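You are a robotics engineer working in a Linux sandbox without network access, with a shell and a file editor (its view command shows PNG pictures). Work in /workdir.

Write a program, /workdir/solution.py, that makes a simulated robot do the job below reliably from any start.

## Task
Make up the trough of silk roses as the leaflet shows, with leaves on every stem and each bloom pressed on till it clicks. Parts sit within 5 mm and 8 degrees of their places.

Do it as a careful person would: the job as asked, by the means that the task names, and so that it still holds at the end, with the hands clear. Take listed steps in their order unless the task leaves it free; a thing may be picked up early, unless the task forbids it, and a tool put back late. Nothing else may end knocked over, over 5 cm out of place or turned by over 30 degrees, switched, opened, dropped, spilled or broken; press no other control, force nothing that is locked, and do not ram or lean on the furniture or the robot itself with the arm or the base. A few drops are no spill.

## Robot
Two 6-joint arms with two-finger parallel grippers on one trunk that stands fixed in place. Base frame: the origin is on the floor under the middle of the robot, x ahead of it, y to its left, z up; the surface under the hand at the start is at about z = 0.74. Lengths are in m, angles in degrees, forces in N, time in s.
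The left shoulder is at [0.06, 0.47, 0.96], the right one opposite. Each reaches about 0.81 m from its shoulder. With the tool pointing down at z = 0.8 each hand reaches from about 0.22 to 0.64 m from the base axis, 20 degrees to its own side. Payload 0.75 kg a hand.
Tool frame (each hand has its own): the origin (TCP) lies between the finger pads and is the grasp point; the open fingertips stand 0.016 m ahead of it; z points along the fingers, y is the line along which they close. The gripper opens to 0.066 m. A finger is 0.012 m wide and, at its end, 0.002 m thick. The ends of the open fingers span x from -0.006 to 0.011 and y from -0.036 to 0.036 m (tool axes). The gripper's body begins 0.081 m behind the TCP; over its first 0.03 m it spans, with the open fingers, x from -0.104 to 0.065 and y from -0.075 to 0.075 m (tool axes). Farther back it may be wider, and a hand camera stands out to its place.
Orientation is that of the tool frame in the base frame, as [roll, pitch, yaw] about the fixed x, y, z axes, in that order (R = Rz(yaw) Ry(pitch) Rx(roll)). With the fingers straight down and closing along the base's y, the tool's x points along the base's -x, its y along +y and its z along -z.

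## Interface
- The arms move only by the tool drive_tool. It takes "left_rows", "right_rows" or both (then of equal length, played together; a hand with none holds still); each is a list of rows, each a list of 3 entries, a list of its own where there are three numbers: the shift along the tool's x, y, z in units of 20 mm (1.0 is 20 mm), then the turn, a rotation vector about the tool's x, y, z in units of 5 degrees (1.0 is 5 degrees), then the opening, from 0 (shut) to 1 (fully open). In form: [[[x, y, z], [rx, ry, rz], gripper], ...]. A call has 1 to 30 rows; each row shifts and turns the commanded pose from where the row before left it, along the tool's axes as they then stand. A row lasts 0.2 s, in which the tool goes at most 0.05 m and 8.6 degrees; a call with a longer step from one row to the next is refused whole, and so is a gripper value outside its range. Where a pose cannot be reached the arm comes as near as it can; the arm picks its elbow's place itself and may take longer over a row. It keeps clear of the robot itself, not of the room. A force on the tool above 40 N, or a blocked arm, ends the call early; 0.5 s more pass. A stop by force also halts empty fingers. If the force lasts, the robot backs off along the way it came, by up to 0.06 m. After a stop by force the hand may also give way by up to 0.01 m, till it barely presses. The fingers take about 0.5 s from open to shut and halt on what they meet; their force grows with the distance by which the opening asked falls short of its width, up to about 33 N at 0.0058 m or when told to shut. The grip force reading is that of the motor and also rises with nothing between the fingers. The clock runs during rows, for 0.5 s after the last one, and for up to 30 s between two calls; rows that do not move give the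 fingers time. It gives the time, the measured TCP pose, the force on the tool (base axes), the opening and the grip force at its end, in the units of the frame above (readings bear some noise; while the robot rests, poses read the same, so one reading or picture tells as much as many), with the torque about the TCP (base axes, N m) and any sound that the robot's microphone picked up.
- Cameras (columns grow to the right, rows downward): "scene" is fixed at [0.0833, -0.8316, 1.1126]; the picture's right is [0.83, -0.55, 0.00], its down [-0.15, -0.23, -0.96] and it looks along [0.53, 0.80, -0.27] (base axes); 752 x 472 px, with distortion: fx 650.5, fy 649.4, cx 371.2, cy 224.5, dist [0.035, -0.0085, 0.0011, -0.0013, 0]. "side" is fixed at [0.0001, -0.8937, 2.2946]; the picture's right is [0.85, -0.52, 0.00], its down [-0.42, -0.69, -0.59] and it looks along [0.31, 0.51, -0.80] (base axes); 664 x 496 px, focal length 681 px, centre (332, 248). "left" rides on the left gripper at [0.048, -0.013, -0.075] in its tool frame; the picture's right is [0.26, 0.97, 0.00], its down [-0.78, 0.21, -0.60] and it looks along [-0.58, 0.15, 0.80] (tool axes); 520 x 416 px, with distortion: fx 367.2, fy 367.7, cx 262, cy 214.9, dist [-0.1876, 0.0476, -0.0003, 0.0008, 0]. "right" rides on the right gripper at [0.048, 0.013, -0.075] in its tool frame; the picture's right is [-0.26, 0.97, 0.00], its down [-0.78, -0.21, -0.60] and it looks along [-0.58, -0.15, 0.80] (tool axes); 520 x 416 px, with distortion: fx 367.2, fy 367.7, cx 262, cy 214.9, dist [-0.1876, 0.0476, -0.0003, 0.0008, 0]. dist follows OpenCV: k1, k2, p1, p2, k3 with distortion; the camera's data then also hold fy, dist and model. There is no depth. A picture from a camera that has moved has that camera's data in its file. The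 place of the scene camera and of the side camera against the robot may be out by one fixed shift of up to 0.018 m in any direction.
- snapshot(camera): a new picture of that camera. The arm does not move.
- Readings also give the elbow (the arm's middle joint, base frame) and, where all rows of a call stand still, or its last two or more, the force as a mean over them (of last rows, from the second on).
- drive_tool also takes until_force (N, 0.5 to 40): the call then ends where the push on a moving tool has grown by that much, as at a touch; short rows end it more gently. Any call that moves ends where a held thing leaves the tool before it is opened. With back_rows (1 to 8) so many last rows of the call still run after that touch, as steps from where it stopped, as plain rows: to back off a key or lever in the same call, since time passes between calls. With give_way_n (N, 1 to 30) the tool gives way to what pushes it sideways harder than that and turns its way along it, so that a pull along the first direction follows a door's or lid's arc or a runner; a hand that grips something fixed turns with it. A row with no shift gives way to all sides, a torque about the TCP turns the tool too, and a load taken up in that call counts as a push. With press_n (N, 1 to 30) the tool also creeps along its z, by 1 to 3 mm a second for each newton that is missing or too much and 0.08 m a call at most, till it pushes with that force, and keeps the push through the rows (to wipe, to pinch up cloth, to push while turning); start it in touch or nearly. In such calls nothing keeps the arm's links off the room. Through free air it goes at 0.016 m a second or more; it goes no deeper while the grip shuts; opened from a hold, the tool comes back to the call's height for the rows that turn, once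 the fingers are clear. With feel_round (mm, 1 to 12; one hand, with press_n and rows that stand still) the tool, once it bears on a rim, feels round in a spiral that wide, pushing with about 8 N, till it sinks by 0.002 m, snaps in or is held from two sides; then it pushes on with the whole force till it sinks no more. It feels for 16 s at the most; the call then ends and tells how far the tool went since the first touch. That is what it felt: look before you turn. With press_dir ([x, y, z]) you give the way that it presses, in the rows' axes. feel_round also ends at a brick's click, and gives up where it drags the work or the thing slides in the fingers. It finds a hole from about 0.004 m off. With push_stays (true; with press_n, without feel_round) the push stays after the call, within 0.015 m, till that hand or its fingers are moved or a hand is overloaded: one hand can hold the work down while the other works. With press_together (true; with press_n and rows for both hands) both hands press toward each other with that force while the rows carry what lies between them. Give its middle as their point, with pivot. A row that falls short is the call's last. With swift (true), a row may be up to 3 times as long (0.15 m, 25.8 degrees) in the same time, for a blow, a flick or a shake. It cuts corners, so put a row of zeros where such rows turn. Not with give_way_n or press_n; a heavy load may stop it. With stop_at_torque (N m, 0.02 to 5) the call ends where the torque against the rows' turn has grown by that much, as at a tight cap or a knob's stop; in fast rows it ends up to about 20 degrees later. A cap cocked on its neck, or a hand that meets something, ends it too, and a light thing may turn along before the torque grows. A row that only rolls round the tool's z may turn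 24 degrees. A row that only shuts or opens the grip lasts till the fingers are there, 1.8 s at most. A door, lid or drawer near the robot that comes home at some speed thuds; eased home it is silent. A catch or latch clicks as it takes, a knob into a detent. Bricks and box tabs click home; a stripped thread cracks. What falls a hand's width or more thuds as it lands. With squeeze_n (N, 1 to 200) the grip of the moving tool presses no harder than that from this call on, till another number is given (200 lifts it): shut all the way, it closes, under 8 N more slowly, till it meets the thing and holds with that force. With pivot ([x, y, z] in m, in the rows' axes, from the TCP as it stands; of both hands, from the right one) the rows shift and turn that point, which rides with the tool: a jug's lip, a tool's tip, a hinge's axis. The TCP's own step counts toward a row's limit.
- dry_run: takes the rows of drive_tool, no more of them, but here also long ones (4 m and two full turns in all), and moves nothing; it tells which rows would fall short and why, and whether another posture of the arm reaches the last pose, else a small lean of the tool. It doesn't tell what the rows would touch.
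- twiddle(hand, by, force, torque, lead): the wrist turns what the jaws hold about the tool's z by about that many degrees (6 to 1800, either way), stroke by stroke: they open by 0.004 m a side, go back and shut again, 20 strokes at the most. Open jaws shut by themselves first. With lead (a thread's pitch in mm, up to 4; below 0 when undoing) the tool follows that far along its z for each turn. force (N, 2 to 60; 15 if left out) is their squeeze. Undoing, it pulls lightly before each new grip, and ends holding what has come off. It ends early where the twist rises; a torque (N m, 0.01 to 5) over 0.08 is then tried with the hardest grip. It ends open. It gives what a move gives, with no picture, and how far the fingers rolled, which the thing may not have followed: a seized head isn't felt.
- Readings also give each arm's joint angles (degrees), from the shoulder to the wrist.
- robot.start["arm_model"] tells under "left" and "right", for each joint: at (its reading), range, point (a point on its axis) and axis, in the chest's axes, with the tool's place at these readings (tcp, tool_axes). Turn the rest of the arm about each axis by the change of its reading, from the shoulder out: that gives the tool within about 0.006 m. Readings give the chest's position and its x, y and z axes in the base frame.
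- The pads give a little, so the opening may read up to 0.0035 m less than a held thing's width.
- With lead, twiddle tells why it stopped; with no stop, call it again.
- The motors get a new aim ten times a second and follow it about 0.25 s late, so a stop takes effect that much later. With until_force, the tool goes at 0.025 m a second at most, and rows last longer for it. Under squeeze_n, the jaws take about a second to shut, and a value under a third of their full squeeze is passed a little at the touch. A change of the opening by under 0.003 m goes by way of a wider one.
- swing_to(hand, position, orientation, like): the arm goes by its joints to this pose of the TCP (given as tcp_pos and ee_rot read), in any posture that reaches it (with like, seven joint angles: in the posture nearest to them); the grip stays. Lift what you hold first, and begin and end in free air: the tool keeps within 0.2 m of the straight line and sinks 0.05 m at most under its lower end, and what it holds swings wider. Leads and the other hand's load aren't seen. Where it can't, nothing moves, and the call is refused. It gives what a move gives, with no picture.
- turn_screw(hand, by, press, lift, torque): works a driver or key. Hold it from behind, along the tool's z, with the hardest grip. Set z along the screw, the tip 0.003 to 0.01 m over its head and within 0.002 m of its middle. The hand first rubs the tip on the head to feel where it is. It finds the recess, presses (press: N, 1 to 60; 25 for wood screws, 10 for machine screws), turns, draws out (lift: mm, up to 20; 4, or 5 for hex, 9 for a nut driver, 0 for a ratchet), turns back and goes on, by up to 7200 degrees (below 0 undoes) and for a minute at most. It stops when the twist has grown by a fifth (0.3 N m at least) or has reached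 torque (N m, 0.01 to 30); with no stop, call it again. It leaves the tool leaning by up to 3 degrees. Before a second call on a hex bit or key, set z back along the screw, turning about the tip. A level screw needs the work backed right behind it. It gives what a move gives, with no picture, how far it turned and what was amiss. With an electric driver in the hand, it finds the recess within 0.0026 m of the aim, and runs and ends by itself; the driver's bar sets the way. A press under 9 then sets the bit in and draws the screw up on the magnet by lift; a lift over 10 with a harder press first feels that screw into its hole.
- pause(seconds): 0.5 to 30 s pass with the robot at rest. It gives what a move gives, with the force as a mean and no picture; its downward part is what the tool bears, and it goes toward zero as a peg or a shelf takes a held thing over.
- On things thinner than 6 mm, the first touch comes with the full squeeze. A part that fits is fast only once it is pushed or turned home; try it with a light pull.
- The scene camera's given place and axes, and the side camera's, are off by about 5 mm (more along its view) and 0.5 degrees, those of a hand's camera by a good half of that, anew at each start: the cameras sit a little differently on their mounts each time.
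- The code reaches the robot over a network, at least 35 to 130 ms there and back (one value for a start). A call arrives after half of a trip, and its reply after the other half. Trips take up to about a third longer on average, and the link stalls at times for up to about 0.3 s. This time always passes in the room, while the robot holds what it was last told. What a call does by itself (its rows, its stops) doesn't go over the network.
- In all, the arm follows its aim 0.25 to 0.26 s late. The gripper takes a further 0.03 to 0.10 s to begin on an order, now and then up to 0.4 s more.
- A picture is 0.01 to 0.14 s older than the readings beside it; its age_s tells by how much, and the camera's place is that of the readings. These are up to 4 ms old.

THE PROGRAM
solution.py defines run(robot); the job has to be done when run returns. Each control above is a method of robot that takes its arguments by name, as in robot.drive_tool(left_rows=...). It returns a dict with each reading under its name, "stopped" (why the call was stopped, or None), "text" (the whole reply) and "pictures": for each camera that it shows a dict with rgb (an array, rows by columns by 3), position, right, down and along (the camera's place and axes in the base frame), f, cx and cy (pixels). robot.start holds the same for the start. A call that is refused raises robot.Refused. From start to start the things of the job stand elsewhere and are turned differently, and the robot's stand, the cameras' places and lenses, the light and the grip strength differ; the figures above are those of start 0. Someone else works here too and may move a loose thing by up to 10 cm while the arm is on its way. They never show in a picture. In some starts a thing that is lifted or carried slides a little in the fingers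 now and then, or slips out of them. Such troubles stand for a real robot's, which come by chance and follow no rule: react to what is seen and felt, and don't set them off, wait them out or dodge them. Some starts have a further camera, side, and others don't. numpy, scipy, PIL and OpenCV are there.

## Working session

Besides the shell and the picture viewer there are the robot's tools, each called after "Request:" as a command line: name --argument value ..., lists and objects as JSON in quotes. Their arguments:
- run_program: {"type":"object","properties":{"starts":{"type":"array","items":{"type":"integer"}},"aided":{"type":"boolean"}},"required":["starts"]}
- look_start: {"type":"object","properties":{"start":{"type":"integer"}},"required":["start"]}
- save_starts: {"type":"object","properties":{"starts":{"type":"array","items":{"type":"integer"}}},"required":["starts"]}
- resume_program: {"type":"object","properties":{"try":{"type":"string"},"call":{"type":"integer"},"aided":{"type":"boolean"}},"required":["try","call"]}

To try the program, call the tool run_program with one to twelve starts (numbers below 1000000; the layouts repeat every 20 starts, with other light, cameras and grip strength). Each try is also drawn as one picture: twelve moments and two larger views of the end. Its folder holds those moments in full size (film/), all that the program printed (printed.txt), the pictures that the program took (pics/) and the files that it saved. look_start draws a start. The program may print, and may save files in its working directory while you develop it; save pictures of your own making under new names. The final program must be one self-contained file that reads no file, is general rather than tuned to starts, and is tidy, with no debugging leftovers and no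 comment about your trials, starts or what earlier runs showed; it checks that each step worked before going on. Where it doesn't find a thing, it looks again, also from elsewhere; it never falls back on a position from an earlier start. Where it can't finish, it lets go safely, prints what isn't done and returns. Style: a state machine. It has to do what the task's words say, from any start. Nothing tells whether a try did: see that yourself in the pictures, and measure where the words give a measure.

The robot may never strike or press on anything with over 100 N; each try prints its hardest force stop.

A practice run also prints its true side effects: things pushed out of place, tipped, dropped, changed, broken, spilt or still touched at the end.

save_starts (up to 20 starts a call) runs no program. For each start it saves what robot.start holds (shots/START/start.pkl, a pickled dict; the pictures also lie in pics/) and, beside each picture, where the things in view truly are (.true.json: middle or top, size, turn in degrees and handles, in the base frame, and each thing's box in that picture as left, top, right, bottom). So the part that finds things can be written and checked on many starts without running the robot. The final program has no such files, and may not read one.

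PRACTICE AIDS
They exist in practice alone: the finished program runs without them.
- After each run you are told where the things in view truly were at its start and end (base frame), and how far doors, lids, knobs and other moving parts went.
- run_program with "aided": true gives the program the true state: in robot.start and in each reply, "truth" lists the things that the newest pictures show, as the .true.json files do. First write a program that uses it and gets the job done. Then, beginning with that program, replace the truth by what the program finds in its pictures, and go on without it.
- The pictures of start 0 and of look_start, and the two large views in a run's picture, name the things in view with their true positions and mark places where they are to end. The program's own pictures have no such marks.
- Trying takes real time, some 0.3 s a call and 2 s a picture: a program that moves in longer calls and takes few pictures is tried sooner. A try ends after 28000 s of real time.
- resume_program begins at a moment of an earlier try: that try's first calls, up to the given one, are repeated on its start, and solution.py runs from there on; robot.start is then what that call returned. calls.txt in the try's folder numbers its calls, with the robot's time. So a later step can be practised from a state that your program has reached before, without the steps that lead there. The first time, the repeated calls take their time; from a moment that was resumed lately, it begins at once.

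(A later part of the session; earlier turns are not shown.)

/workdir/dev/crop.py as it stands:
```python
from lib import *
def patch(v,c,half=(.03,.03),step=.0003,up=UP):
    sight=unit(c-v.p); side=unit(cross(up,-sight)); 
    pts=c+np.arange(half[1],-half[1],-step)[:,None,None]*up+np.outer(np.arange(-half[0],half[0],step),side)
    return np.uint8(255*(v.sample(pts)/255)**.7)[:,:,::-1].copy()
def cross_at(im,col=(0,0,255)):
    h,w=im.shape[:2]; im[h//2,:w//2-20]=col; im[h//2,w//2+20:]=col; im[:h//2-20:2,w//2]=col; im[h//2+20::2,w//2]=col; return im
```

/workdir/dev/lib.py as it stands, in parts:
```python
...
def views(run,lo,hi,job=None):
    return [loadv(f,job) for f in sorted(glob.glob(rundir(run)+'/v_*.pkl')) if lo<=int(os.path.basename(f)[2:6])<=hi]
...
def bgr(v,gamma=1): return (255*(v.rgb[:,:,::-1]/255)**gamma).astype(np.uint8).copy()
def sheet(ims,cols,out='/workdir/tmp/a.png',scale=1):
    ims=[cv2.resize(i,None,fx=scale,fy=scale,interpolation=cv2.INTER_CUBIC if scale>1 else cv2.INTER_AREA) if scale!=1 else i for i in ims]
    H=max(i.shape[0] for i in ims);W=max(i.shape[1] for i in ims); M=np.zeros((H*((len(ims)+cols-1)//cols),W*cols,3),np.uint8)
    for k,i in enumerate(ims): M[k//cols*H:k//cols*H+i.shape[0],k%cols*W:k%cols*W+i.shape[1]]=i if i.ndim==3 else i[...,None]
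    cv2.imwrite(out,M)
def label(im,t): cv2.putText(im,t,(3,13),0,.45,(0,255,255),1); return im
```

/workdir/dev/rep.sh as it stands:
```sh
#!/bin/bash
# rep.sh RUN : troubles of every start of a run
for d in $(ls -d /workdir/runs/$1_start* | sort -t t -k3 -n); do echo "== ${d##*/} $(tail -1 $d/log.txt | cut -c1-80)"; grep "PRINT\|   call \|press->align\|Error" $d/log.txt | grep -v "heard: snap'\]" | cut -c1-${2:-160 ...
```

Request:
run_program --starts '[6,7,8,9,12,13]' --aided true

```text
start 6: the program ran to its end; ended at 1041 s after 568 calls; force stops 0; side effects: rt bloom3 is still touched; picture: runs/018_start6/film.png
truly, at the start (base frame, m): stoneware trough middle [0.58, 0.01, 0.778], turned -90.0 degrees; green stem holder middle [0.46, 0.01, 0.776], turned -90.0 degrees; short stem middle [0.55, 0.343, 0.822], turned -90.0 degrees; leaf whorl middle [0.47, 0.405, 0.758], turned -90.0 degrees; medium stem middle [0.552, 0.416, 0.838], turned -90.0 degrees; leaf whorl middle [0.47, 0.33, 0.758], turned -73.0 degrees; long stem middle [0.618, 0.415, 0.853], turned -90.0 degrees; leaf whorl middle [0.47, 0.255, 0.758], turned -56.0 degrees; long stem middle [0.621, 0.271, 0.852], turned -90.0 degrees; leaf whorl middle [0.44, -0.235, 0.758], turned -39.0 degrees; medium stem middle [0.622, 0.344, 0.838], turned -90.0 degrees; leaf whorl middle [0.44, -0.31, 0.758], turned -22.0 degrees; short stem middle [0.55, 0.271, 0.822], turned -90.0 degrees; leaf whorl middle [0.44, -0.385, 0.758], turned -5.0 degrees; cream rose bloom middle [0.621, -0.235, 0.782], turned -90.0 degrees; red rose bloom middle [0.536, -0.388, 0.782], turned -40.0 degrees
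truly, at the end (base frame, m): stoneware trough middle [0.58, 0.01, 0.778], turned -90.0 degrees; green stem holder middle [0.58, 0.01, 0.796], turned -90.0 degrees; short stem middle [0.58, 0.158, 0.853], turned -87.0 degrees; leaf whorl middle [0.583, 0.036, 0.949], turned -140.0 degrees; medium stem middle [0.581, 0.1, 0.868], turned -100.0 degrees; leaf whorl middle [0.583, 0.099, 0.919], turned -98.0 degrees; long stem middle [0.582, 0.037, 0.883], turned -83.0 degrees; leaf whorl middle [0.581, 0.157, 0.889], turned -20.0 degrees; long stem middle [0.58, -0.02, 0.883], turned -82.0 degrees; leaf whorl middle [0.579, -0.138, 0.889], turned 1.0 degrees; medium stem middle [0.582, -0.079, 0.868], turned 111.0 degrees; leaf whorl middle [0.582, -0.078, 0.919], turned 6.0 degrees; short stem middle [0.58, -0.139, 0.853], turned -167.0 degrees; leaf whorl middle [0.581, -0.021, 0.949], turned 55.0 degrees; cream rose bloom middle [0.579, -0.137, 0.935], turned -85.0 degrees; red rose bloom middle [0.583, 0.099, 0.965], turned 93.0 degrees
left 2 t 1040.7

start 7: the program ran to its end; ended at 1051 s after 577 calls; force stops 0; side effects: rt bloom3 is still touched; picture: runs/018_start7/film.png
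truly, at the start (base frame, m): stoneware trough middle [0.58, 0.01, 0.778], turned -90.0 degrees; green stem holder middle [0.46, 0.01, 0.776], turned -90.0 degrees; short stem middle [0.55, 0.343, 0.822], turned -90.0 degrees; leaf whorl middle [0.47, 0.405, 0.758], turned -90.0 degrees; medium stem middle [0.551, 0.417, 0.838], turned -90.0 degrees; leaf whorl middle [0.47, 0.33, 0.758], turned -73.0 degrees; long stem middle [0.618, 0.415, 0.853], turned -90.0 degrees; leaf whorl middle [0.47, 0.255, 0.758], turned -56.0 degrees; long stem middle [0.621, 0.271, 0.852], turned -90.0 degrees; leaf whorl middle [0.44, -0.235, 0.758], turned -39.0 degrees; medium stem middle [0.621, 0.345, 0.838], turned -90.0 degrees; leaf whorl middle [0.44, -0.31, 0.758], turned -22.0 degrees; short stem middle [0.55, 0.271, 0.822], turned -90.0 degrees; leaf whorl middle [0.44, -0.385, 0.758], turned -5.0 degrees; cream rose bloom middle [0.621, -0.235, 0.782], turned -90.0 degrees; red rose bloom middle [0.536, -0.388, 0.782], turned -40.0 degrees
truly, at the end (base frame, m): stoneware trough middle [0.58, 0.01, 0.778], turned -90.0 degrees; green stem holder middle [0.582, 0.009, 0.796], turned -90.0 degrees; short stem middle [0.583, 0.157, 0.853], turned -86.0 degrees; leaf whorl middle [0.579, 0.037, 0.949], turned -141.0 degrees; medium stem middle [0.581, 0.097, 0.868], turned -99.0 degrees; leaf whorl middle [0.584, 0.156, 0.889], turned -45.0 degrees; long stem middle [0.58, 0.038, 0.883], turned -101.0 degrees; leaf whorl middle [0.581, 0.095, 0.919], turned -64.0 degrees; long stem middle [0.584, -0.023, 0.883], turned -92.0 degrees; leaf whorl middle [0.584, -0.139, 0.889], turned 1.0 degrees; medium stem middle [0.58, -0.08, 0.868], turned 119.0 degrees; leaf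 whorl middle [0.578, -0.078, 0.919], turned 4.0 degrees; short stem middle [0.583, -0.14, 0.853], turned -166.0 degrees; leaf whorl middle [0.586, -0.026, 0.949], turned 58.0 degrees; cream rose bloom middle [0.586, -0.138, 0.935], turned -91.0 degrees; red rose bloom middle [0.58, 0.094, 0.965], turned 85.0 degrees
left 2 t 1050.8

start 8: the program ran to its end; ended at 1102 s after 578 calls; force stops 0; side effects: rt bloom3 is still touched; picture: runs/018_start8/film.png
truly, at the start (base frame, m): stoneware trough middle [0.58, 0.01, 0.778], turned -90.0 degrees; green stem holder middle [0.46, 0.01, 0.776], turned -90.0 degrees; short stem middle [0.55, 0.343, 0.822], turned -90.0 degrees; leaf whorl middle [0.47, 0.405, 0.758], turned -90.0 degrees; medium stem middle [0.551, 0.417, 0.838], turned -90.0 degrees; leaf whorl middle [0.47, 0.33, 0.758], turned -73.0 degrees; long stem middle [0.618, 0.415, 0.853], turned -90.0 degrees; leaf whorl middle [0.47, 0.255, 0.758], turned -56.0 degrees; long stem middle [0.621, 0.271, 0.852], turned -90.0 degrees; leaf whorl middle [0.44, -0.235, 0.758], turned -39.0 degrees; medium stem middle [0.621, 0.345, 0.838], turned -90.0 degrees; leaf whorl middle [0.44, -0.31, 0.758], turned -22.0 degrees; short stem middle [0.55, 0.271, 0.822], turned -90.0 degrees; leaf whorl middle [0.44, -0.385, 0.758], turned -5.0 degrees; cream rose bloom middle [0.621, -0.235, 0.782], turned -90.0 degrees; red rose bloom middle [0.536, -0.388, 0.782], turned -40.0 degrees
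truly, at the end (base frame, m): stoneware trough middle [0.58, 0.01, 0.778], turned -90.0 degrees; green stem holder middle [0.578, 0.012, 0.796], turned -90.0 degrees; short stem middle [0.579, 0.16, 0.853], turned -87.0 degrees; leaf whorl middle [0.574, 0.038, 0.949], turned -141.0 degrees; medium stem middle [0.577, 0.1, 0.868], turned -100.0 degrees; leaf whorl middle [0.576, 0.098, 0.919], turned -82.0 degrees; long stem middle [0.576, -0.016, 0.883], turned -107.0 degrees; leaf whorl middle [0.581, 0.159, 0.889], turned -20.0 degrees; long stem middle [0.576, 0.04, 0.883], turned -92.0 degrees; leaf whorl middle [0.578, -0.137, 0.889], turned -8.0 degrees; medium stem middle [0.579, -0.08, 0.868], turned 110.0 degrees; leaf whorl middle [0.58, -0.081, 0.919], turned 3.0 degrees; short stem middle [0.578, -0.138, 0.853], turned -171.0 degrees; leaf whorl middle [0.574, -0.014, 0.949], turned 61.0 degrees; cream rose bloom middle [0.579, -0.137, 0.935], turned -100.0 degrees; red rose bloom middle [0.575, 0.097, 0.965], turned 84.0 degrees
left 2 t 1101.7

start 9: the program ran to its end; ended at 429 s after 236 calls; force stops 0; side effects: rt stem3 is still touched; picture: runs/018_start9/film.png
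truly, at the start (base frame, m): stoneware trough middle [0.58, 0.01, 0.778], turned -90.0 degrees; green stem holder middle [0.46, 0.01, 0.776], turned -90.0 degrees; short stem middle [0.55, 0.343, 0.822], turned -90.0 degrees; leaf whorl middle [0.47, 0.405, 0.758], turned -90.0 degrees; medium stem middle [0.552, 0.416, 0.838], turned -90.0 degrees; leaf whorl middle [0.47, 0.33, 0.758], turned -73.0 degrees; long stem middle [0.618, 0.415, 0.853], turned -90.0 degrees; leaf whorl middle [0.47, 0.255, 0.758], turned -56.0 degrees; long stem middle [0.621, 0.271, 0.852], turned -90.0 degrees; leaf whorl middle [0.44, -0.235, 0.758], turned -39.0 degrees; medium stem middle [0.622, 0.344, 0.838], turned -90.0 degrees; leaf whorl middle [0.44, -0.31, 0.758], turned -22.0 degrees; short stem middle [0.55, 0.271, 0.822], turned -90.0 degrees; leaf whorl middle [0.44, -0.385, 0.758], turned -5.0 degrees; cream rose bloom middle [0.621, -0.235, 0.782], turned -90.0 degrees; red rose bloom middle [0.536, -0.388, 0.782], turned -40.0 degrees
truly, at the end (base frame, m): stoneware trough middle [0.58, 0.01, 0.778], turned -90.0 degrees; green stem holder middle [0.581, 0.011, 0.796], turned -90.0 degrees; short stem middle [0.582, 0.161, 0.853], turned -87.0 degrees; leaf whorl middle [0.47, 0.405, 0.758], turned -90.0 degrees; medium stem middle [0.581, 0.101, 0.868], turned -98.0 degrees; leaf whorl middle [0.47, 0.33, 0.758], turned -73.0 degrees; long stem middle [0.582, 0.041, 0.883], turned -104.0 degrees; leaf whorl middle [0.47, 0.255, 0.758], turned -56.0 degrees; long stem middle [0.573, 0.19, 1.11], turned -103.0 degrees; leaf whorl middle [0.44, -0.235, 0.758], turned -39.0 degrees; medium stem middle [0.581, -0.078, 0.868], turned 108.0 degrees; leaf whorl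 middle [0.44, -0.31, 0.758], turned -22.0 degrees; short stem middle [0.581, -0.139, 0.853], turned -165.0 degrees; leaf whorl middle [0.44, -0.385, 0.758], turned -5.0 degrees; cream rose bloom middle [0.621, -0.235, 0.782], turned -90.0 degrees; red rose bloom middle [0.536, -0.388, 0.782], turned -40.0 degrees
left 13 t 428.4

start 12: the program ran to its end; ended at 441 s after 245 calls; force stops 0; side effects: rt stem3 is still touched; picture: runs/018_start12/film.png
truly, at the start (base frame, m): stoneware trough middle [0.58, 0.01, 0.778], turned -90.0 degrees; green stem holder middle [0.46, 0.01, 0.776], turned -90.0 degrees; short stem middle [0.55, 0.343, 0.822], turned -90.0 degrees; leaf whorl middle [0.47, 0.405, 0.758], turned -90.0 degrees; medium stem middle [0.552, 0.416, 0.838], turned -90.0 degrees; leaf whorl middle [0.47, 0.33, 0.758], turned -73.0 degrees; long stem middle [0.618, 0.415, 0.853], turned -90.0 degrees; leaf whorl middle [0.47, 0.255, 0.758], turned -56.0 degrees; long stem middle [0.621, 0.271, 0.852], turned -90.0 degrees; leaf whorl middle [0.44, -0.235, 0.758], turned -39.0 degrees; medium stem middle [0.622, 0.344, 0.838], turned -90.0 degrees; leaf whorl middle [0.44, -0.31, 0.758], turned -22.0 degrees; short stem middle [0.55, 0.271, 0.822], turned -90.0 degrees; leaf whorl middle [0.44, -0.385, 0.758], turned -5.0 degrees; cream rose bloom middle [0.621, -0.235, 0.782], turned -90.0 degrees; red rose bloom middle [0.536, -0.388, 0.782], turned -40.0 degrees
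truly, at the end (base frame, m): stoneware trough middle [0.58, 0.01, 0.778], turned -90.0 degrees; green stem holder middle [0.579, 0.009, 0.796], turned -90.0 degrees; short stem middle [0.579, 0.159, 0.853], turned -86.0 degrees; leaf whorl middle [0.47, 0.405, 0.758], turned -90.0 degrees; medium stem middle [0.579, 0.099, 0.868], turned -111.0 degrees; leaf whorl middle [0.47, 0.33, 0.758], turned -73.0 degrees; long stem middle [0.581, 0.04, 0.883], turned -104.0 degrees; leaf whorl middle [0.47, 0.255, 0.758], turned -56.0 degrees; long stem middle [0.578, 0.192, 1.112], turned -103.0 degrees; leaf whorl middle [0.44, -0.235, 0.758], turned -39.0 degrees; medium stem middle [0.578, -0.08, 0.868], turned 109.0 degrees; leaf whorl middle [0.44, -0.31, 0.758], turned -22.0 degrees; short stem middle [0.578, -0.14, 0.853], turned -167.0 degrees; leaf whorl middle [0.44, -0.385, 0.758], turned -5.0 degrees; cream rose bloom middle [0.621, -0.235, 0.782], turned -90.0 degrees; red rose bloom middle [0.536, -0.388, 0.782], turned -40.0 degrees
left 13 t 441.0

start 13: the program ran to its end; ended at 692 s after 371 calls; force stops 0; side effects: none; picture: runs/018_start13/film.png
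truly, at the start (base frame, m): stoneware trough middle [0.58, 0.01, 0.778], turned -90.0 degrees; green stem holder middle [0.46, 0.01, 0.776], turned -90.0 degrees; short stem middle [0.55, 0.343, 0.822], turned -90.0 degrees; leaf whorl middle [0.47, 0.405, 0.758], turned -90.0 degrees; medium stem middle [0.552, 0.416, 0.838], turned -90.0 degrees; leaf whorl middle [0.47, 0.33, 0.758], turned -73.0 degrees; long stem middle [0.618, 0.415, 0.853], turned -90.0 degrees; leaf whorl middle [0.47, 0.255, 0.758], turned -56.0 degrees; long stem middle [0.621, 0.271, 0.852], turned -90.0 degrees; leaf whorl middle [0.44, -0.235, 0.758], turned -39.0 degrees; medium stem middle [0.622, 0.344, 0.838], turned -90.0 degrees; leaf whorl middle [0.44, -0.31, 0.758], turned -22.0 degrees; short stem middle [0.55, 0.271, 0.822], turned -90.0 degrees; leaf whorl middle [0.44, -0.385, 0.758], turned -5.0 degrees; cream rose bloom middle [0.621, -0.235, 0.782], turned -90.0 degrees; red rose bloom middle [0.536, -0.388, 0.782], turned -40.0 degrees
truly, at the end (base frame, m): stoneware trough middle [0.58, 0.01, 0.778], turned -90.0 degrees; green stem holder middle [0.581, 0.009, 0.796], turned -90.0 degrees; short stem middle [0.582, 0.158, 0.853], turned -85.0 degrees; leaf whorl middle [0.583, 0.157, 0.889], turned -74.0 degrees; medium stem middle [0.582, 0.098, 0.868], turned -101.0 degrees; leaf whorl middle [0.583, 0.097, 0.919], turned -99.0 degrees; long stem middle [0.583, 0.037, 0.883], turned -85.0 degrees; leaf whorl middle [0.47, 0.255, 0.758], turned -56.0 degrees; long stem middle [0.58, -0.022, 0.883], turned -84.0 degrees; leaf whorl middle [0.582, -0.142, 0.889], turned 1.0 degrees; medium stem middle [0.579, -0.079, 0.868], turned 112.0 degrees; leaf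 whorl middle [0.577, -0.078, 0.919], turned 10.0 degrees; short stem middle [0.581, -0.141, 0.853], turned -170.0 degrees; leaf whorl middle [0.44, -0.385, 0.758], turned -5.0 degrees; cream rose bloom middle [0.621, -0.235, 0.782], turned -90.0 degrees; red rose bloom middle [0.536, -0.388, 0.782], turned -40.0 degrees
left 8 t 691.9
```

```bash
cd /workdir; dev/rep.sh 018
```

```text
== 018_start6 END left 2 t 1040.7 wall 1792
PRINT align: the seat of the pink bloom isn't seen
== 018_start7 END left 2 t 1050.8 wall 1842
399 press->align t=717 cpu 0.0 w 0.0116 hold [ 0.3  0.  -0.2] dip 42.1  depth [ -1.7   0.1 -33.5]
407 press->align t=729 cpu 0.0 w 0.0116 hold [ 0.3  0.  -0.2] dip 42.1  depth [ -0.   -0.7 -35.8]
415 press->align t=740 cpu 0.0 w 0.0116 hold [ 0.3  0.  -0.2] dip 42.1  depth [  0.5  -0.4 -34.8]
PRINT align: the seat of the pink bloom isn't seen
== 018_start8 END left 2 t 1101.7 wall 1896
PRINT align: the seat of the pink bloom isn't seen
== 018_start9 END left 13 t 428.4 wall 814
PRINT approach: it found no way there; nothing moved
== 018_start12 END left 13 t 441.0 wall 853
PRINT approach: it found no way there; nothing moved
== 018_start13 END left 8 t 691.9 wall 1320
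191 press->align t=364 cpu 0.0 w 0.0046 hold [-1.6  0.4  0.6] dip 20.6  depth [ -0.1   0.4 -33.4]
PRINT pick: the leaf whorl isn't where it was
```

```bash
cd /workdir; sed -n '/bloom/,$p' runs/018_start6/log.txt | grep -v "release->\|heard" | cut -c1-175 | tail -32; tail -5 runs/018_start9/log.txt | cut -c1-170; tail -3 runs/018_start9/calls.txt | cut -c1-200; cd dev; cat > t8.py <<'E'
from crop import *
ims=[]
for r,a,b in(('018.6',567,568),('018.13',371,371),('018.7',394,396)):
    ims+=[label(bgr(v,.8),r+' '+v.name) for v in views(r,a,b)]
sheet(ims,5,scale=.75)
E
python t8.py
```

```text
430 hand_over->approach t=802 cpu 2.0 w 0.0104 hold [-0.8  0.   0.7] dip -12.1 
444 approach->align t=808 cpu 0.2 spin -41 [ 26.  38. 106. -17. -65.  12.] [52. 41. 61. -4. 27. -2.]
446 align->press t=813 cpu 0.1 w 0.0104 hold [-0.5  0.   0.8] dip -12.1 no truth
451 press->release t=819 cpu 0.0 w 0.0104 hold [-0.5  0.   0.8] dip -12.1  depth [-0.2 -0.1  8.4]
457 verify->choose t=824 cpu 0.0 top off [-1.3  0.6 -0. ] true-est [-0.7 -0.3 -1.6] tilt 0/0.7 | no truth
459 choose->pick t=824 cpu 0.4 ('bloom', 'cream', 5) cost 1.9 from [ 0.62  -0.236] right dip 58 spin 53 pass False q [ 16.  39.  80.  27.  39. -60.]
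459 pick->approach t=840 cpu 0.4 w 0.0518 hold [1.  0.  0.4] dip 57.9 
466 approach->align t=852 cpu 0.6 spin 52 [ 39.  33.  73.  41.  34. -53.] [ 30.  35.  56.  10.  60. -30.]
470 align->press t=856 cpu 0.1 w 0.0511 hold [-0.9 -4.  -0.5] dip 58.0 true-est [-0.4  0.3 -1.6] tilt 5/0.3
474 press->release t=858 cpu 0.0 w 0.0511 hold [-0.9 -4.  -0.5] dip 58.0  depth [ 1.  -1.2  7.4]
481 verify->choose t=868 cpu 0.0 top off [-1.3 -0.7 -0. ] true-est [-1.1  0.8 -1.2] tilt 2/0.6 | true-est [-1.4  3.1  0.8] tilt 2/0.6
483 choose->pick t=868 cpu 0.5 ('bloom', 'red', 1) cost 9.1 from [ 0.537 -0.39 ] right dip 50 spin 40 pass True q [  -2.   20.  120.   68.   27. -108.]
483 pick->hand_over t=882 cpu 0.2 w 0.0451 hold [-0.9  0.  -1.2] dip 50.3 
490 hand_over->approach t=915 cpu 1.5 w 0.0107 hold [-1.3  0.   0.6] dip -12.0 
504 approach->align t=922 cpu 0.3 spin 5 [ 51.  46.  79.  58. -69. -44.] [ 30.  38.  59.  44.  55. -71.]
506 align->press t=925 cpu 0.1 w 0.0107 hold [-2.6 -0.6  2.2] dip -12.1 true-est [-1.7  0.4 -1.2] tilt 3/0.4
509 press->release t=928 cpu 0.0 w 0.0107 hold [-2.6 -0.6  2.2] dip -12.1  depth [0.1 1.6 6.8]
515 verify->choose t=936 cpu 0.0 top off [ 1.2 -0.3 -0. ] true-est [-0.6 -0.5 -1.6] tilt 2/0.6 | true-est [ 0.4 -0.3  0.5] tilt 2/0.6
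517 choose->pick t=936 cpu 0.4 ('bloom', 'red', 4) cost 1.2 from [ 0.62  -0.312] right dip 50 spin 66 pass False q [  2.  40.  82.  45.  50. -96.]
517 pick->approach t=950 cpu 0.2 w 0.0507 hold [2.1 0.  1.2] dip 49.8 
524 approach->align t=964 cpu 0.4 spin 47 [ 69.  44.  47. -50.  68.  74.] [ 36.  37.  51.   6.  54. -17.]
528 align->press t=971 cpu 0.1 w 0.0507 hold [-0.1  1.5 -0.4] dip 49.9 no truth
534 press->release t=976 cpu 0.0 w 0.0503 hold [-0.1  1.5 -0.4] dip 49.9  depth [-0.3 -2.4  7. ]
541 verify->choose t=984 cpu 0.0 top off [ 0.1  2.4 -0. ] true-est [ 0.3 -0.5 -1.3] tilt 1/1.0 | no truth
543 choose->pick t=984 cpu 0.5 ('bloom', 'pink', 2) cost 7.6 from [ 0.621 -0.389] right dip 50 spin 38 pass True q [ -1.  31. 100.  53.  30. -89.]
543 pick->hand_over t=998 cpu 0.2 w 0.0503 hold [ 0.   0.  -0.4] dip 49.9 
550 hand_over->approach t=1033 cpu 1.7 w 0.0104 hold [-0.6  0.  -0.3] dip -11.9 
564 approach->align t=1041 cpu 0.3 spin 1 [ 53.  50.  66.  60. -62. -52.] [ 26.  42.  47.  44.  67. -71.]
PRINT align: the seat of the pink bloom isn't seen
566 align->recover t=1041 cpu 0.0 w 0.0104 hold [-0.6  0.  -0.3] dip -11.9 no truth
568 recover->None t=1041 cpu 0.0 w 0.0104 hold [-0.6  0.  -0.3] dip -11.9 
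END left 2 t 1040.7 wall 1792
227 pick->approach t=424 cpu 0.2 w 0.005 hold [0.9 0.  0.5] dip 22.0 
PRINT approach: it found no way there; nothing moved
234 approach->recover t=428 cpu 1.2 w 0.005 hold [0.9 0.  0.5] dip 22.0 
236 recover->None t=428 cpu 0.0 w 0.005 hold [0.9 0.  0.5] dip 22.0 
END left 13 t 428.4 wall 814
233 421.3 s drive_tool
234 423.9 s drive_tool
235 428.4 s drive_tool
```

View /workdir/tmp/a.png

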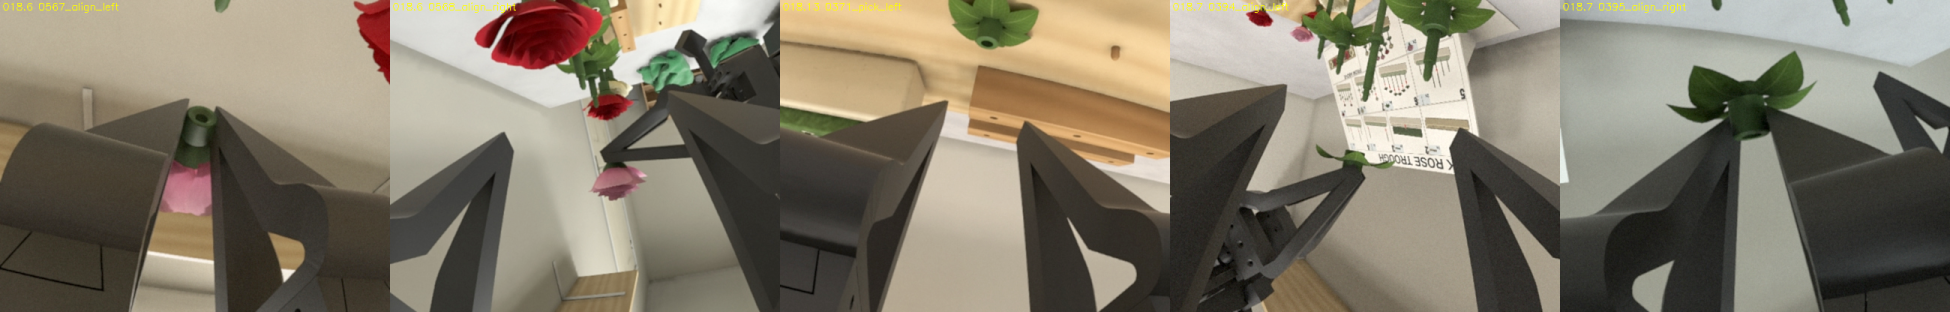

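```bash
cd /workdir; wc -l src/*.py dev/*.py; cat dev/mk.sh; cat src/a_geom.py src/b_arm.py
```

```text
    91 src/a_geom.py
   198 src/b_arm.py
   110 src/c_view.py
   161 src/d_cal.py
   311 src/e_find.py
   147 src/g_rig.py
   269 src/h_plan.py
   302 src/j_job.py
    42 dev/a2.py
    40 dev/a3.py
    52 dev/ba1.py
    11 dev/ba2.py
    74 dev/base0.py
    47 dev/base1.py
    27 dev/cal2.py
    13 dev/cal3.py
    39 dev/cal4.py
    10 dev/cal5.py
   134 dev/calfit.py
    17 dev/camlib.py
     7 dev/crop.py
    97 dev/devbase.py
    75 dev/devbase_old.py
    24 dev/e1.py
     6 dev/e10.py
    13 dev/e2.py
    20 dev/e3.py
    37 dev/e4.py
    58 dev/e5.py
    20 dev/e6.py
    31 dev/e7.py
    35 dev/e8.py
    42 dev/e9.py
    42 dev/fake.py
    22 dev/fg1.py
    29 dev/fg2.py
    18 dev/fr1.py
    28 dev/fr2.py
     9 dev/fr3.py
    35 dev/lib.py
    11 dev/mont.py
    10 dev/refix.py
    14 dev/s1.py
    12 dev/s2.py
    14 dev/s3.py
     3 dev/sv.py
    10 dev/t1.py
     8 dev/t10.py
     6 dev/t11.py
    42 dev/t2.py
    23 dev/t3.py
     7 dev/t4.py
     8 dev/t5.py
     8 dev/t6.py
    21 dev/t7.py
     5 dev/t8.py
     7 dev/t9.py
    16 dev/v1.py
    19 dev/v2.py
    43 dev/vis1.py
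     1 dev/x0.py
     1 dev/x1.py
  3032 total
#!/bin/bash
cd /workdir; cat src/[a-y]_*.py dev/devbase.py "$@" > solution.py; python -c "import ast;ast.parse(open('solution.py').read())"
from collections import namedtuple
from functools import cached_property

import cv2
import numpy as np
from scipy.ndimage import map_coordinates, maximum_filter
from scipy.spatial.distance import cdist
from scipy.spatial.transform import Rotation

DEG = np.pi / 180
UP = np.array([0.0, 0.0, 1.0])
HANDS = ("left", "right")
OTHER = {"left": "right", "right": "left"}
SIDE = {"left": 1, "right": -1}

# Sizes of the kit's things, in m.
TROUGH_MOUTH, TROUGH_HEIGHT, TROUGH_FLOOR = (0.352, 0.042), 0.058, 0.02
HOLDER_HEIGHT, HOLE_PITCH, HOLE_DEPTH = 0.0553, 0.06, 0.04
STEM_LENGTH = {"short": 0.139, "medium": 0.169, "long": 0.199}
STEM_RADIUS, PIN_LENGTH, COLLAR_BELOW_TOP = 0.003, 0.01, 0.043
HUB_RADIUS, WHORL_HEIGHT, CALYX_RADIUS, BLOOM_HEIGHT = 0.006, 0.018, 0.0056, 0.041
RACK_FLOOR, PEG_HEIGHT = 0.004, 0.012


# ---------------------------------------------------------------- geometry

def unit(v):
    v = np.asarray(v, float)
    return v / np.linalg.norm(v, axis=-1, keepdims=True)


def cross(a, b):
    return a[..., [1, 2, 0]] * b[..., [2, 0, 1]] - a[..., [2, 0, 1]] * b[..., [1, 2, 0]]


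def rot(vector):
    return cv2.Rodrigues(np.asarray(vector, float))[0]


def rotvec(R):
    return Rotation.from_matrix(R).as_rotvec()


def orthonormal(M):
    u, _, vt = np.linalg.svd(M)
    return u @ vt


def heading(degrees):
    return np.array([np.cos(degrees * DEG), np.sin(degrees * DEG), 0.0])


def bearing(v):
    return np.arctan2(v[1], v[0]) / DEG


def tool_axes(azimuth, dip, roll=0.0):
    """Fingers pointing along an azimuth, dipped below the level; the camera is on the lower side."""
    z = heading(azimuth) * np.cos(dip * DEG) - UP * np.sin(dip * DEG)
    y = heading(azimuth + 90)
    return np.column_stack([cross(y, z), y, z]) @ rot(UP * roll * DEG)


def frame(axis, forward):
    """Axes with z along an axis and x as near to a forward direction as it can be."""
    side = unit(cross(axis, forward))
    return np.column_stack([cross(side, axis), side, axis])


def angle_between(a, b):
    return np.arccos(np.clip(unit(a) @ unit(b), -1, 1)) / DEG


def placed(balls, p, R):
    """Balls (x, y, z, radius) given in a frame of their own, in the outer frame."""
    return np.c_[p + balls[:, :3] @ R.T, balls[:, 3]]


def chain_of_balls(start, end, radius, step):
    count = int(np.linalg.norm(end - start) / step) + 2
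    return np.c_[np.linspace(start, end, count), np.full(count, radius)]


def gap(balls, others):
    return (cdist(balls[:, :3], others[:, :3]) - balls[:, 3:] - others[:, 3]).min()


def grid(x, y, z):
    return np.stack(np.broadcast_arrays(x[:, None], y[None, :], z), -1)


# ---------------------------------------------------------------- arms

JOINTS = [0, 1, 3, 4, 5, 6]
# Errors of an arm, found anew by the survey: joint zeros, camera shift and turn on its mount,
# shift and tilt of the arm's foot.
ZERO, CAM_SHIFT, CAM_TURN, FOOT_SHIFT, FOOT_TILT = slice(0, 6), slice(6, 9), slice(9, 12), slice(12, 15), slice(15, 17)
ERROR_SPREAD = np.r_[np.array([1, 0.6, 0.6, 2.5, 1.5, 2]) * DEG, [0.003] * 3, [0.35 * DEG] * 3,
                     [0.005] * 3, [0.1 * DEG] * 2]
LINK_MASS = np.array([0, 0.8, 0.7, 0.4, 0.3, 0.6])
# How far a joint's command must lead it: constant, per N m of weight, friction, friction per N m.
LEAD = DEG * np.array([[0, 0, 0.13, 0], [0, -0.125, 0.55, 0.075], [0, -0.11, 0.2, 0.04],
                       [0, -1.2, 0.13, 0], [0, -0.1, 0.25, 0], [0, 0, 0.24, 0]])
LEAD_SPREAD = DEG * np.array([[0.03, 0, 0.05, 0], [0.1, 0.02, 0.15, 0.02], [0.1, 0.02, 0.1, 0.02],
                              [0.1, 0.3, 0.05, 0], [0.1, 0.2, 0.1, 0], [0.05, 0, 0.05, 0]])
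LEAD_NOISE = DEG * np.array([0.06, 0.08, 0.15, 0.5, 0.22, 0.5])
JOINT_SLACK = DEG * np.array([0.015, 0.03, 0.04, 0.3, 0.08, 0.3])
OPEN = 0.066


def hand_balls(side):
    """Balls (x, y, z, radius) that fill a shut hand, and which way each moves as the fingers open."""
    finger = [[x, 0.012, -0.06, 0.015] for x in (-0.01, 0.01)]
    for z in (0.0125, 0.006, -0.002, -0.011, -0.021, -0.033, -0.046):
        back = 0.0153 - z
        radius = min(0.002 + 0.2 * back, 0.013)
        finger += [[x, radius, z, radius] for x in np.linspace(-0.001 - 0.38 * back + radius, 0.008 + 0.35 * back - radius, 3)]
    body = [[x, y, -0.085, 0.016] for x in (-0.011, 0.011) for y in np.linspace(-0.062, 0.062, 7)]
    body += [[0.054, -0.013 * side, -0.08, 0.014], [0.035, -0.013 * side, -0.083, 0.01], [-0.052, 0, -0.122, 0.018],
             [-0.085, 0.008, -0.118, 0.026], [-0.085, -0.008, -0.118, 0.026],
             [0, 0, -0.122, 0.036], [0, 0, -0.162, 0.044]]
    balls = np.vstack([finger, np.array(finger) * [1, -1, 1, 1], body])
    return balls, np.outer(np.repeat([0.5, -0.5, 0], [len(finger), len(finger), len(body)]), [0, 1, 0, 0])


class Arm:
    """One arm: its kinematics, its calibration and the friction of its joints."""

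    def __init__(self, start, hand):
        model, chest = start["arm_model"][hand], np.array(start["chest position"])
        self.hand = hand
        self.at = np.array(model["at"])[JOINTS] * DEG
        self.limits = np.array(model["range"])[JOINTS] * DEG
        self.points = np.array(model["point"])[JOINTS] + chest
        self.axes = unit(np.array(model["axis"])[JOINTS])
        self.tcp = np.array(model["tcp"]) + chest
        self.tool = orthonormal(np.array(model["tool_axes"]).T)
        self.shoulder = self.points[1]
        self.error = np.zeros(len(ERROR_SPREAD))
        self.lead_terms = LEAD.copy()
        self.lead_cov = np.array([np.diag(s ** 2) for s in LEAD_SPREAD])
        self.grip = 1.0
        self.hull, self.spread = hand_balls(SIDE[hand])
        self.read(start)
        self.aim(self.q)
        p, R = self.chain(self.q)[:2]
        camera = start["pictures"][hand]
        self.mount = (R.T @ (camera["position"] - p),
                      R.T @ orthonormal(np.column_stack([camera[k] for k in ("right", "down", "along")])))

    def chain(self, q):
        """Tool place and axes by the maker's model, with each joint's point and axis."""
        R, t, points, axes = np.eye(3), np.zeros(3), [], []
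        for point, axis, angle in zip(self.points, self.axes, q - self.at):
            points.append(R @ point + t)
            axes.append(R @ axis)
            turn = rot(axis * angle)
            t, R = t + R @ (point - turn @ point), R @ turn
        return R @ self.tcp + t, R @ self.tool, np.array(points), np.array(axes)

    def weight(self, q):
        """Torque of the arm's own weight about each joint."""
        p, R, points, axes = self.chain(q)
        centres = np.vstack([points[1], (points[1:5] + points[2:6]) / 2, p - 0.11 * R[:, 2]])
        moments = np.triu(np.tile(LINK_MASS, (6, 1)))
        levers = moments @ centres - moments.sum(1)[:, None] * points
        return (cross(levers, -9.8 * UP) * axes).sum(1)

    def true_chain(self, q):
        e = self.error
        p, R, points, axes = self.chain(q + e[ZERO])
        tilt = rot(np.r_[e[FOOT_TILT], 0])
        origin = self.shoulder + e[FOOT_SHIFT] - tilt @ self.shoulder
        return tilt @ p + origin, tilt @ R, points @ tilt.T + origin, axes @ tilt.T

    def pose(self, q=None):
        """Where the tool truly is."""
        return self.true_chain(self.q if q is None else q)[:2]

    def true_mount(self):
        return self.mount[0] + self.error[CAM_SHIFT], rot(self.error[CAM_TURN]) @ self.mount[1]

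    def camera(self, q):
        p, R = self.pose(q)
        place, axes = self.true_mount()
        return p + R @ place, R @ axes

    def solve(self, p, R, q=None, true=True):
        """Joint readings that put the tool at a pose, and how far short they fall."""
        q = np.array(self.q if q is None else q)
        for _ in range(60):
            now, axes_now, points, axes = self.true_chain(q) if true else self.chain(q)
            miss = np.r_[p - now, 0.2 * rotvec(R @ axes_now.T)]
            if np.linalg.norm(miss) < 2e-5:
                break
            J = np.vstack([cross(axes, now - points).T, 0.2 * axes.T])
            step = np.linalg.solve(J.T @ J + 1e-5 * np.eye(6), J.T @ miss)
            q = np.clip(q + step * min(1, 0.3 / np.abs(step).max()), *self.limits.T)
        return q, np.linalg.norm(miss)

    def postures(self, p, R):
        """The postures that reach a pose, with the wrist bent down and up."""
        upper, fore, hand = self.points[2] - self.shoulder, self.points[4] - self.points[2], self.tcp - self.points[4]
        a, b = np.linalg.norm([upper, fore], axis=1)
        reach = p - np.linalg.norm(hand) * R[:, 2] - self.shoulder - self.error[FOOT_SHIFT]
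        span = np.linalg.norm(reach)
        if not 0.24 < span < a + b - 0.012:
            return []
        rise = np.arcsin(reach[2] / span) + np.arccos((a * a + span * span - b * b) / (2 * a * span))
        bend = np.arccos((span * span - a * a - b * b) / (2 * a * b))
        q = np.zeros(6)
        q[:3] = self.at[:3] + [np.arctan2(cross(fore, reach)[2], fore[:2] @ reach[:2]) * self.axes[0, 2],
                               np.arctan2(upper[2], upper @ heading(bearing(fore))) - rise,
                               bend - angle_between(upper, fore) * DEG]
        _, straight, _, axes = self.chain(q)
        M = straight.T @ R
        found = []
        for way in (1, -1):
            wrist = np.array([np.arctan2(way * M[1, 2], way * M[0, 2]), way * np.arccos(np.clip(M[2, 2], -1, 1)),
                              np.arctan2(way * M[2, 1], -way * M[2, 0])])
            q[3:] = wrist * np.sign((axes[3:] * straight.T[[2, 1, 2]]).sum(1))
            found.append(q - self.error[ZERO])
        return [q for q in found if (np.abs(q - self.limits.mean(1)) < np.diff(self.limits)[:, 0] / 2 - 10 * DEG).all()]

    def balls(self, q, width, load=()):
        """Balls that fill the hand, the forearm and a load given in the tool's frame."""
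        p, R, points, _ = self.true_chain(q)
        hand = np.vstack([self.hull + width * self.spread, np.reshape(load, (-1, 4))])
        return np.vstack([placed(hand, p, R), chain_of_balls(points[4], points[2], 0.038, 0.04)])

    def azimuth(self, point):
        return bearing(point - self.shoulder)

    def read(self, reply):
        """Joint angles from all readings together, which is finer than the angles' own readings."""
        h = self.hand
        told = np.array(reply[h + "_joint angles"])[JOINTS] * DEG
        R = Rotation.from_euler("xyz", reply[h + "_ee_rot"], degrees=True).as_matrix()
        p, axes_now, points, axes = self.chain(told)
        J = np.vstack([cross(axes, p - points).T / 1e-4, axes.T / 6e-4, np.eye(6) / 1e-3])
        miss = np.r_[(reply[h + "_tcp_pos"] - p) / 1e-4, rotvec(R @ axes_now.T) / 6e-4, np.zeros(6)]
        self.q = told + np.linalg.lstsq(J, miss, rcond=None)[0]
        self.width = reply[h + "_gripper_width"]
        self.force = np.array(reply[h + "_wrist_force"])

    def aim(self, command):
        self.command = command
        self.commanded = self.chain(command)[:2]

    def lead_basis(self, q, sense):
        weight = self.weight(q)
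        return np.c_[np.ones(6), weight, sense, sense * np.abs(weight)]

    def lead(self, q, sense):
        return (self.lead_basis(q, sense) * self.lead_terms).sum(1)

    def learn(self, before, command, sense):
        """Update the friction terms of the joints that a free move has just driven."""
        basis, moved = self.lead_basis(self.q, sense), self.q - before
        for j in np.flatnonzero(sense):
            P = self.lead_cov[j]
            P[0, 0] += (0.015 * DEG) ** 2 + (min(np.abs(moved).max(), 0.5) * 0.1 * DEG) ** 2
            surprise = command[j] - self.q[j] - basis[j] @ self.lead_terms[j]
            if abs(surprise) < 0.6 * DEG + 2 * LEAD_NOISE[j] and (
                    moved[j] * sense[j] > 0.05 * DEG or surprise * sense[j] > 0):
                gain = P @ basis[j] / (basis[j] @ P @ basis[j] + LEAD_NOISE[j] ** 2)
                self.lead_terms[j] += gain * surprise
                P -= np.outer(gain, basis[j] @ P)

    def commands(self, postures):
        """Joint commands that lead each joint by its friction along a list of postures."""
        held, sense, out = self.q, np.zeros(6), []
        for q in postures:
            moves = np.abs(q - held) > JOINT_SLACK
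            sense = np.where(moves, np.sign(q - held), sense)
            held = np.where(moves | ((q - held) * sense > 0), q, held)
            out.append(held + self.lead(held, sense))
        return out, sense

    def rows(self, commands):
        out = []
        for command in commands:
            p0, R0 = self.commanded
            self.aim(command)
            p, R = self.commanded
            out.append([(R0.T @ (p - p0) / 0.02).tolist(), (rotvec(R0.T @ R) / DEG / 5).tolist(), self.grip])
        return out
```

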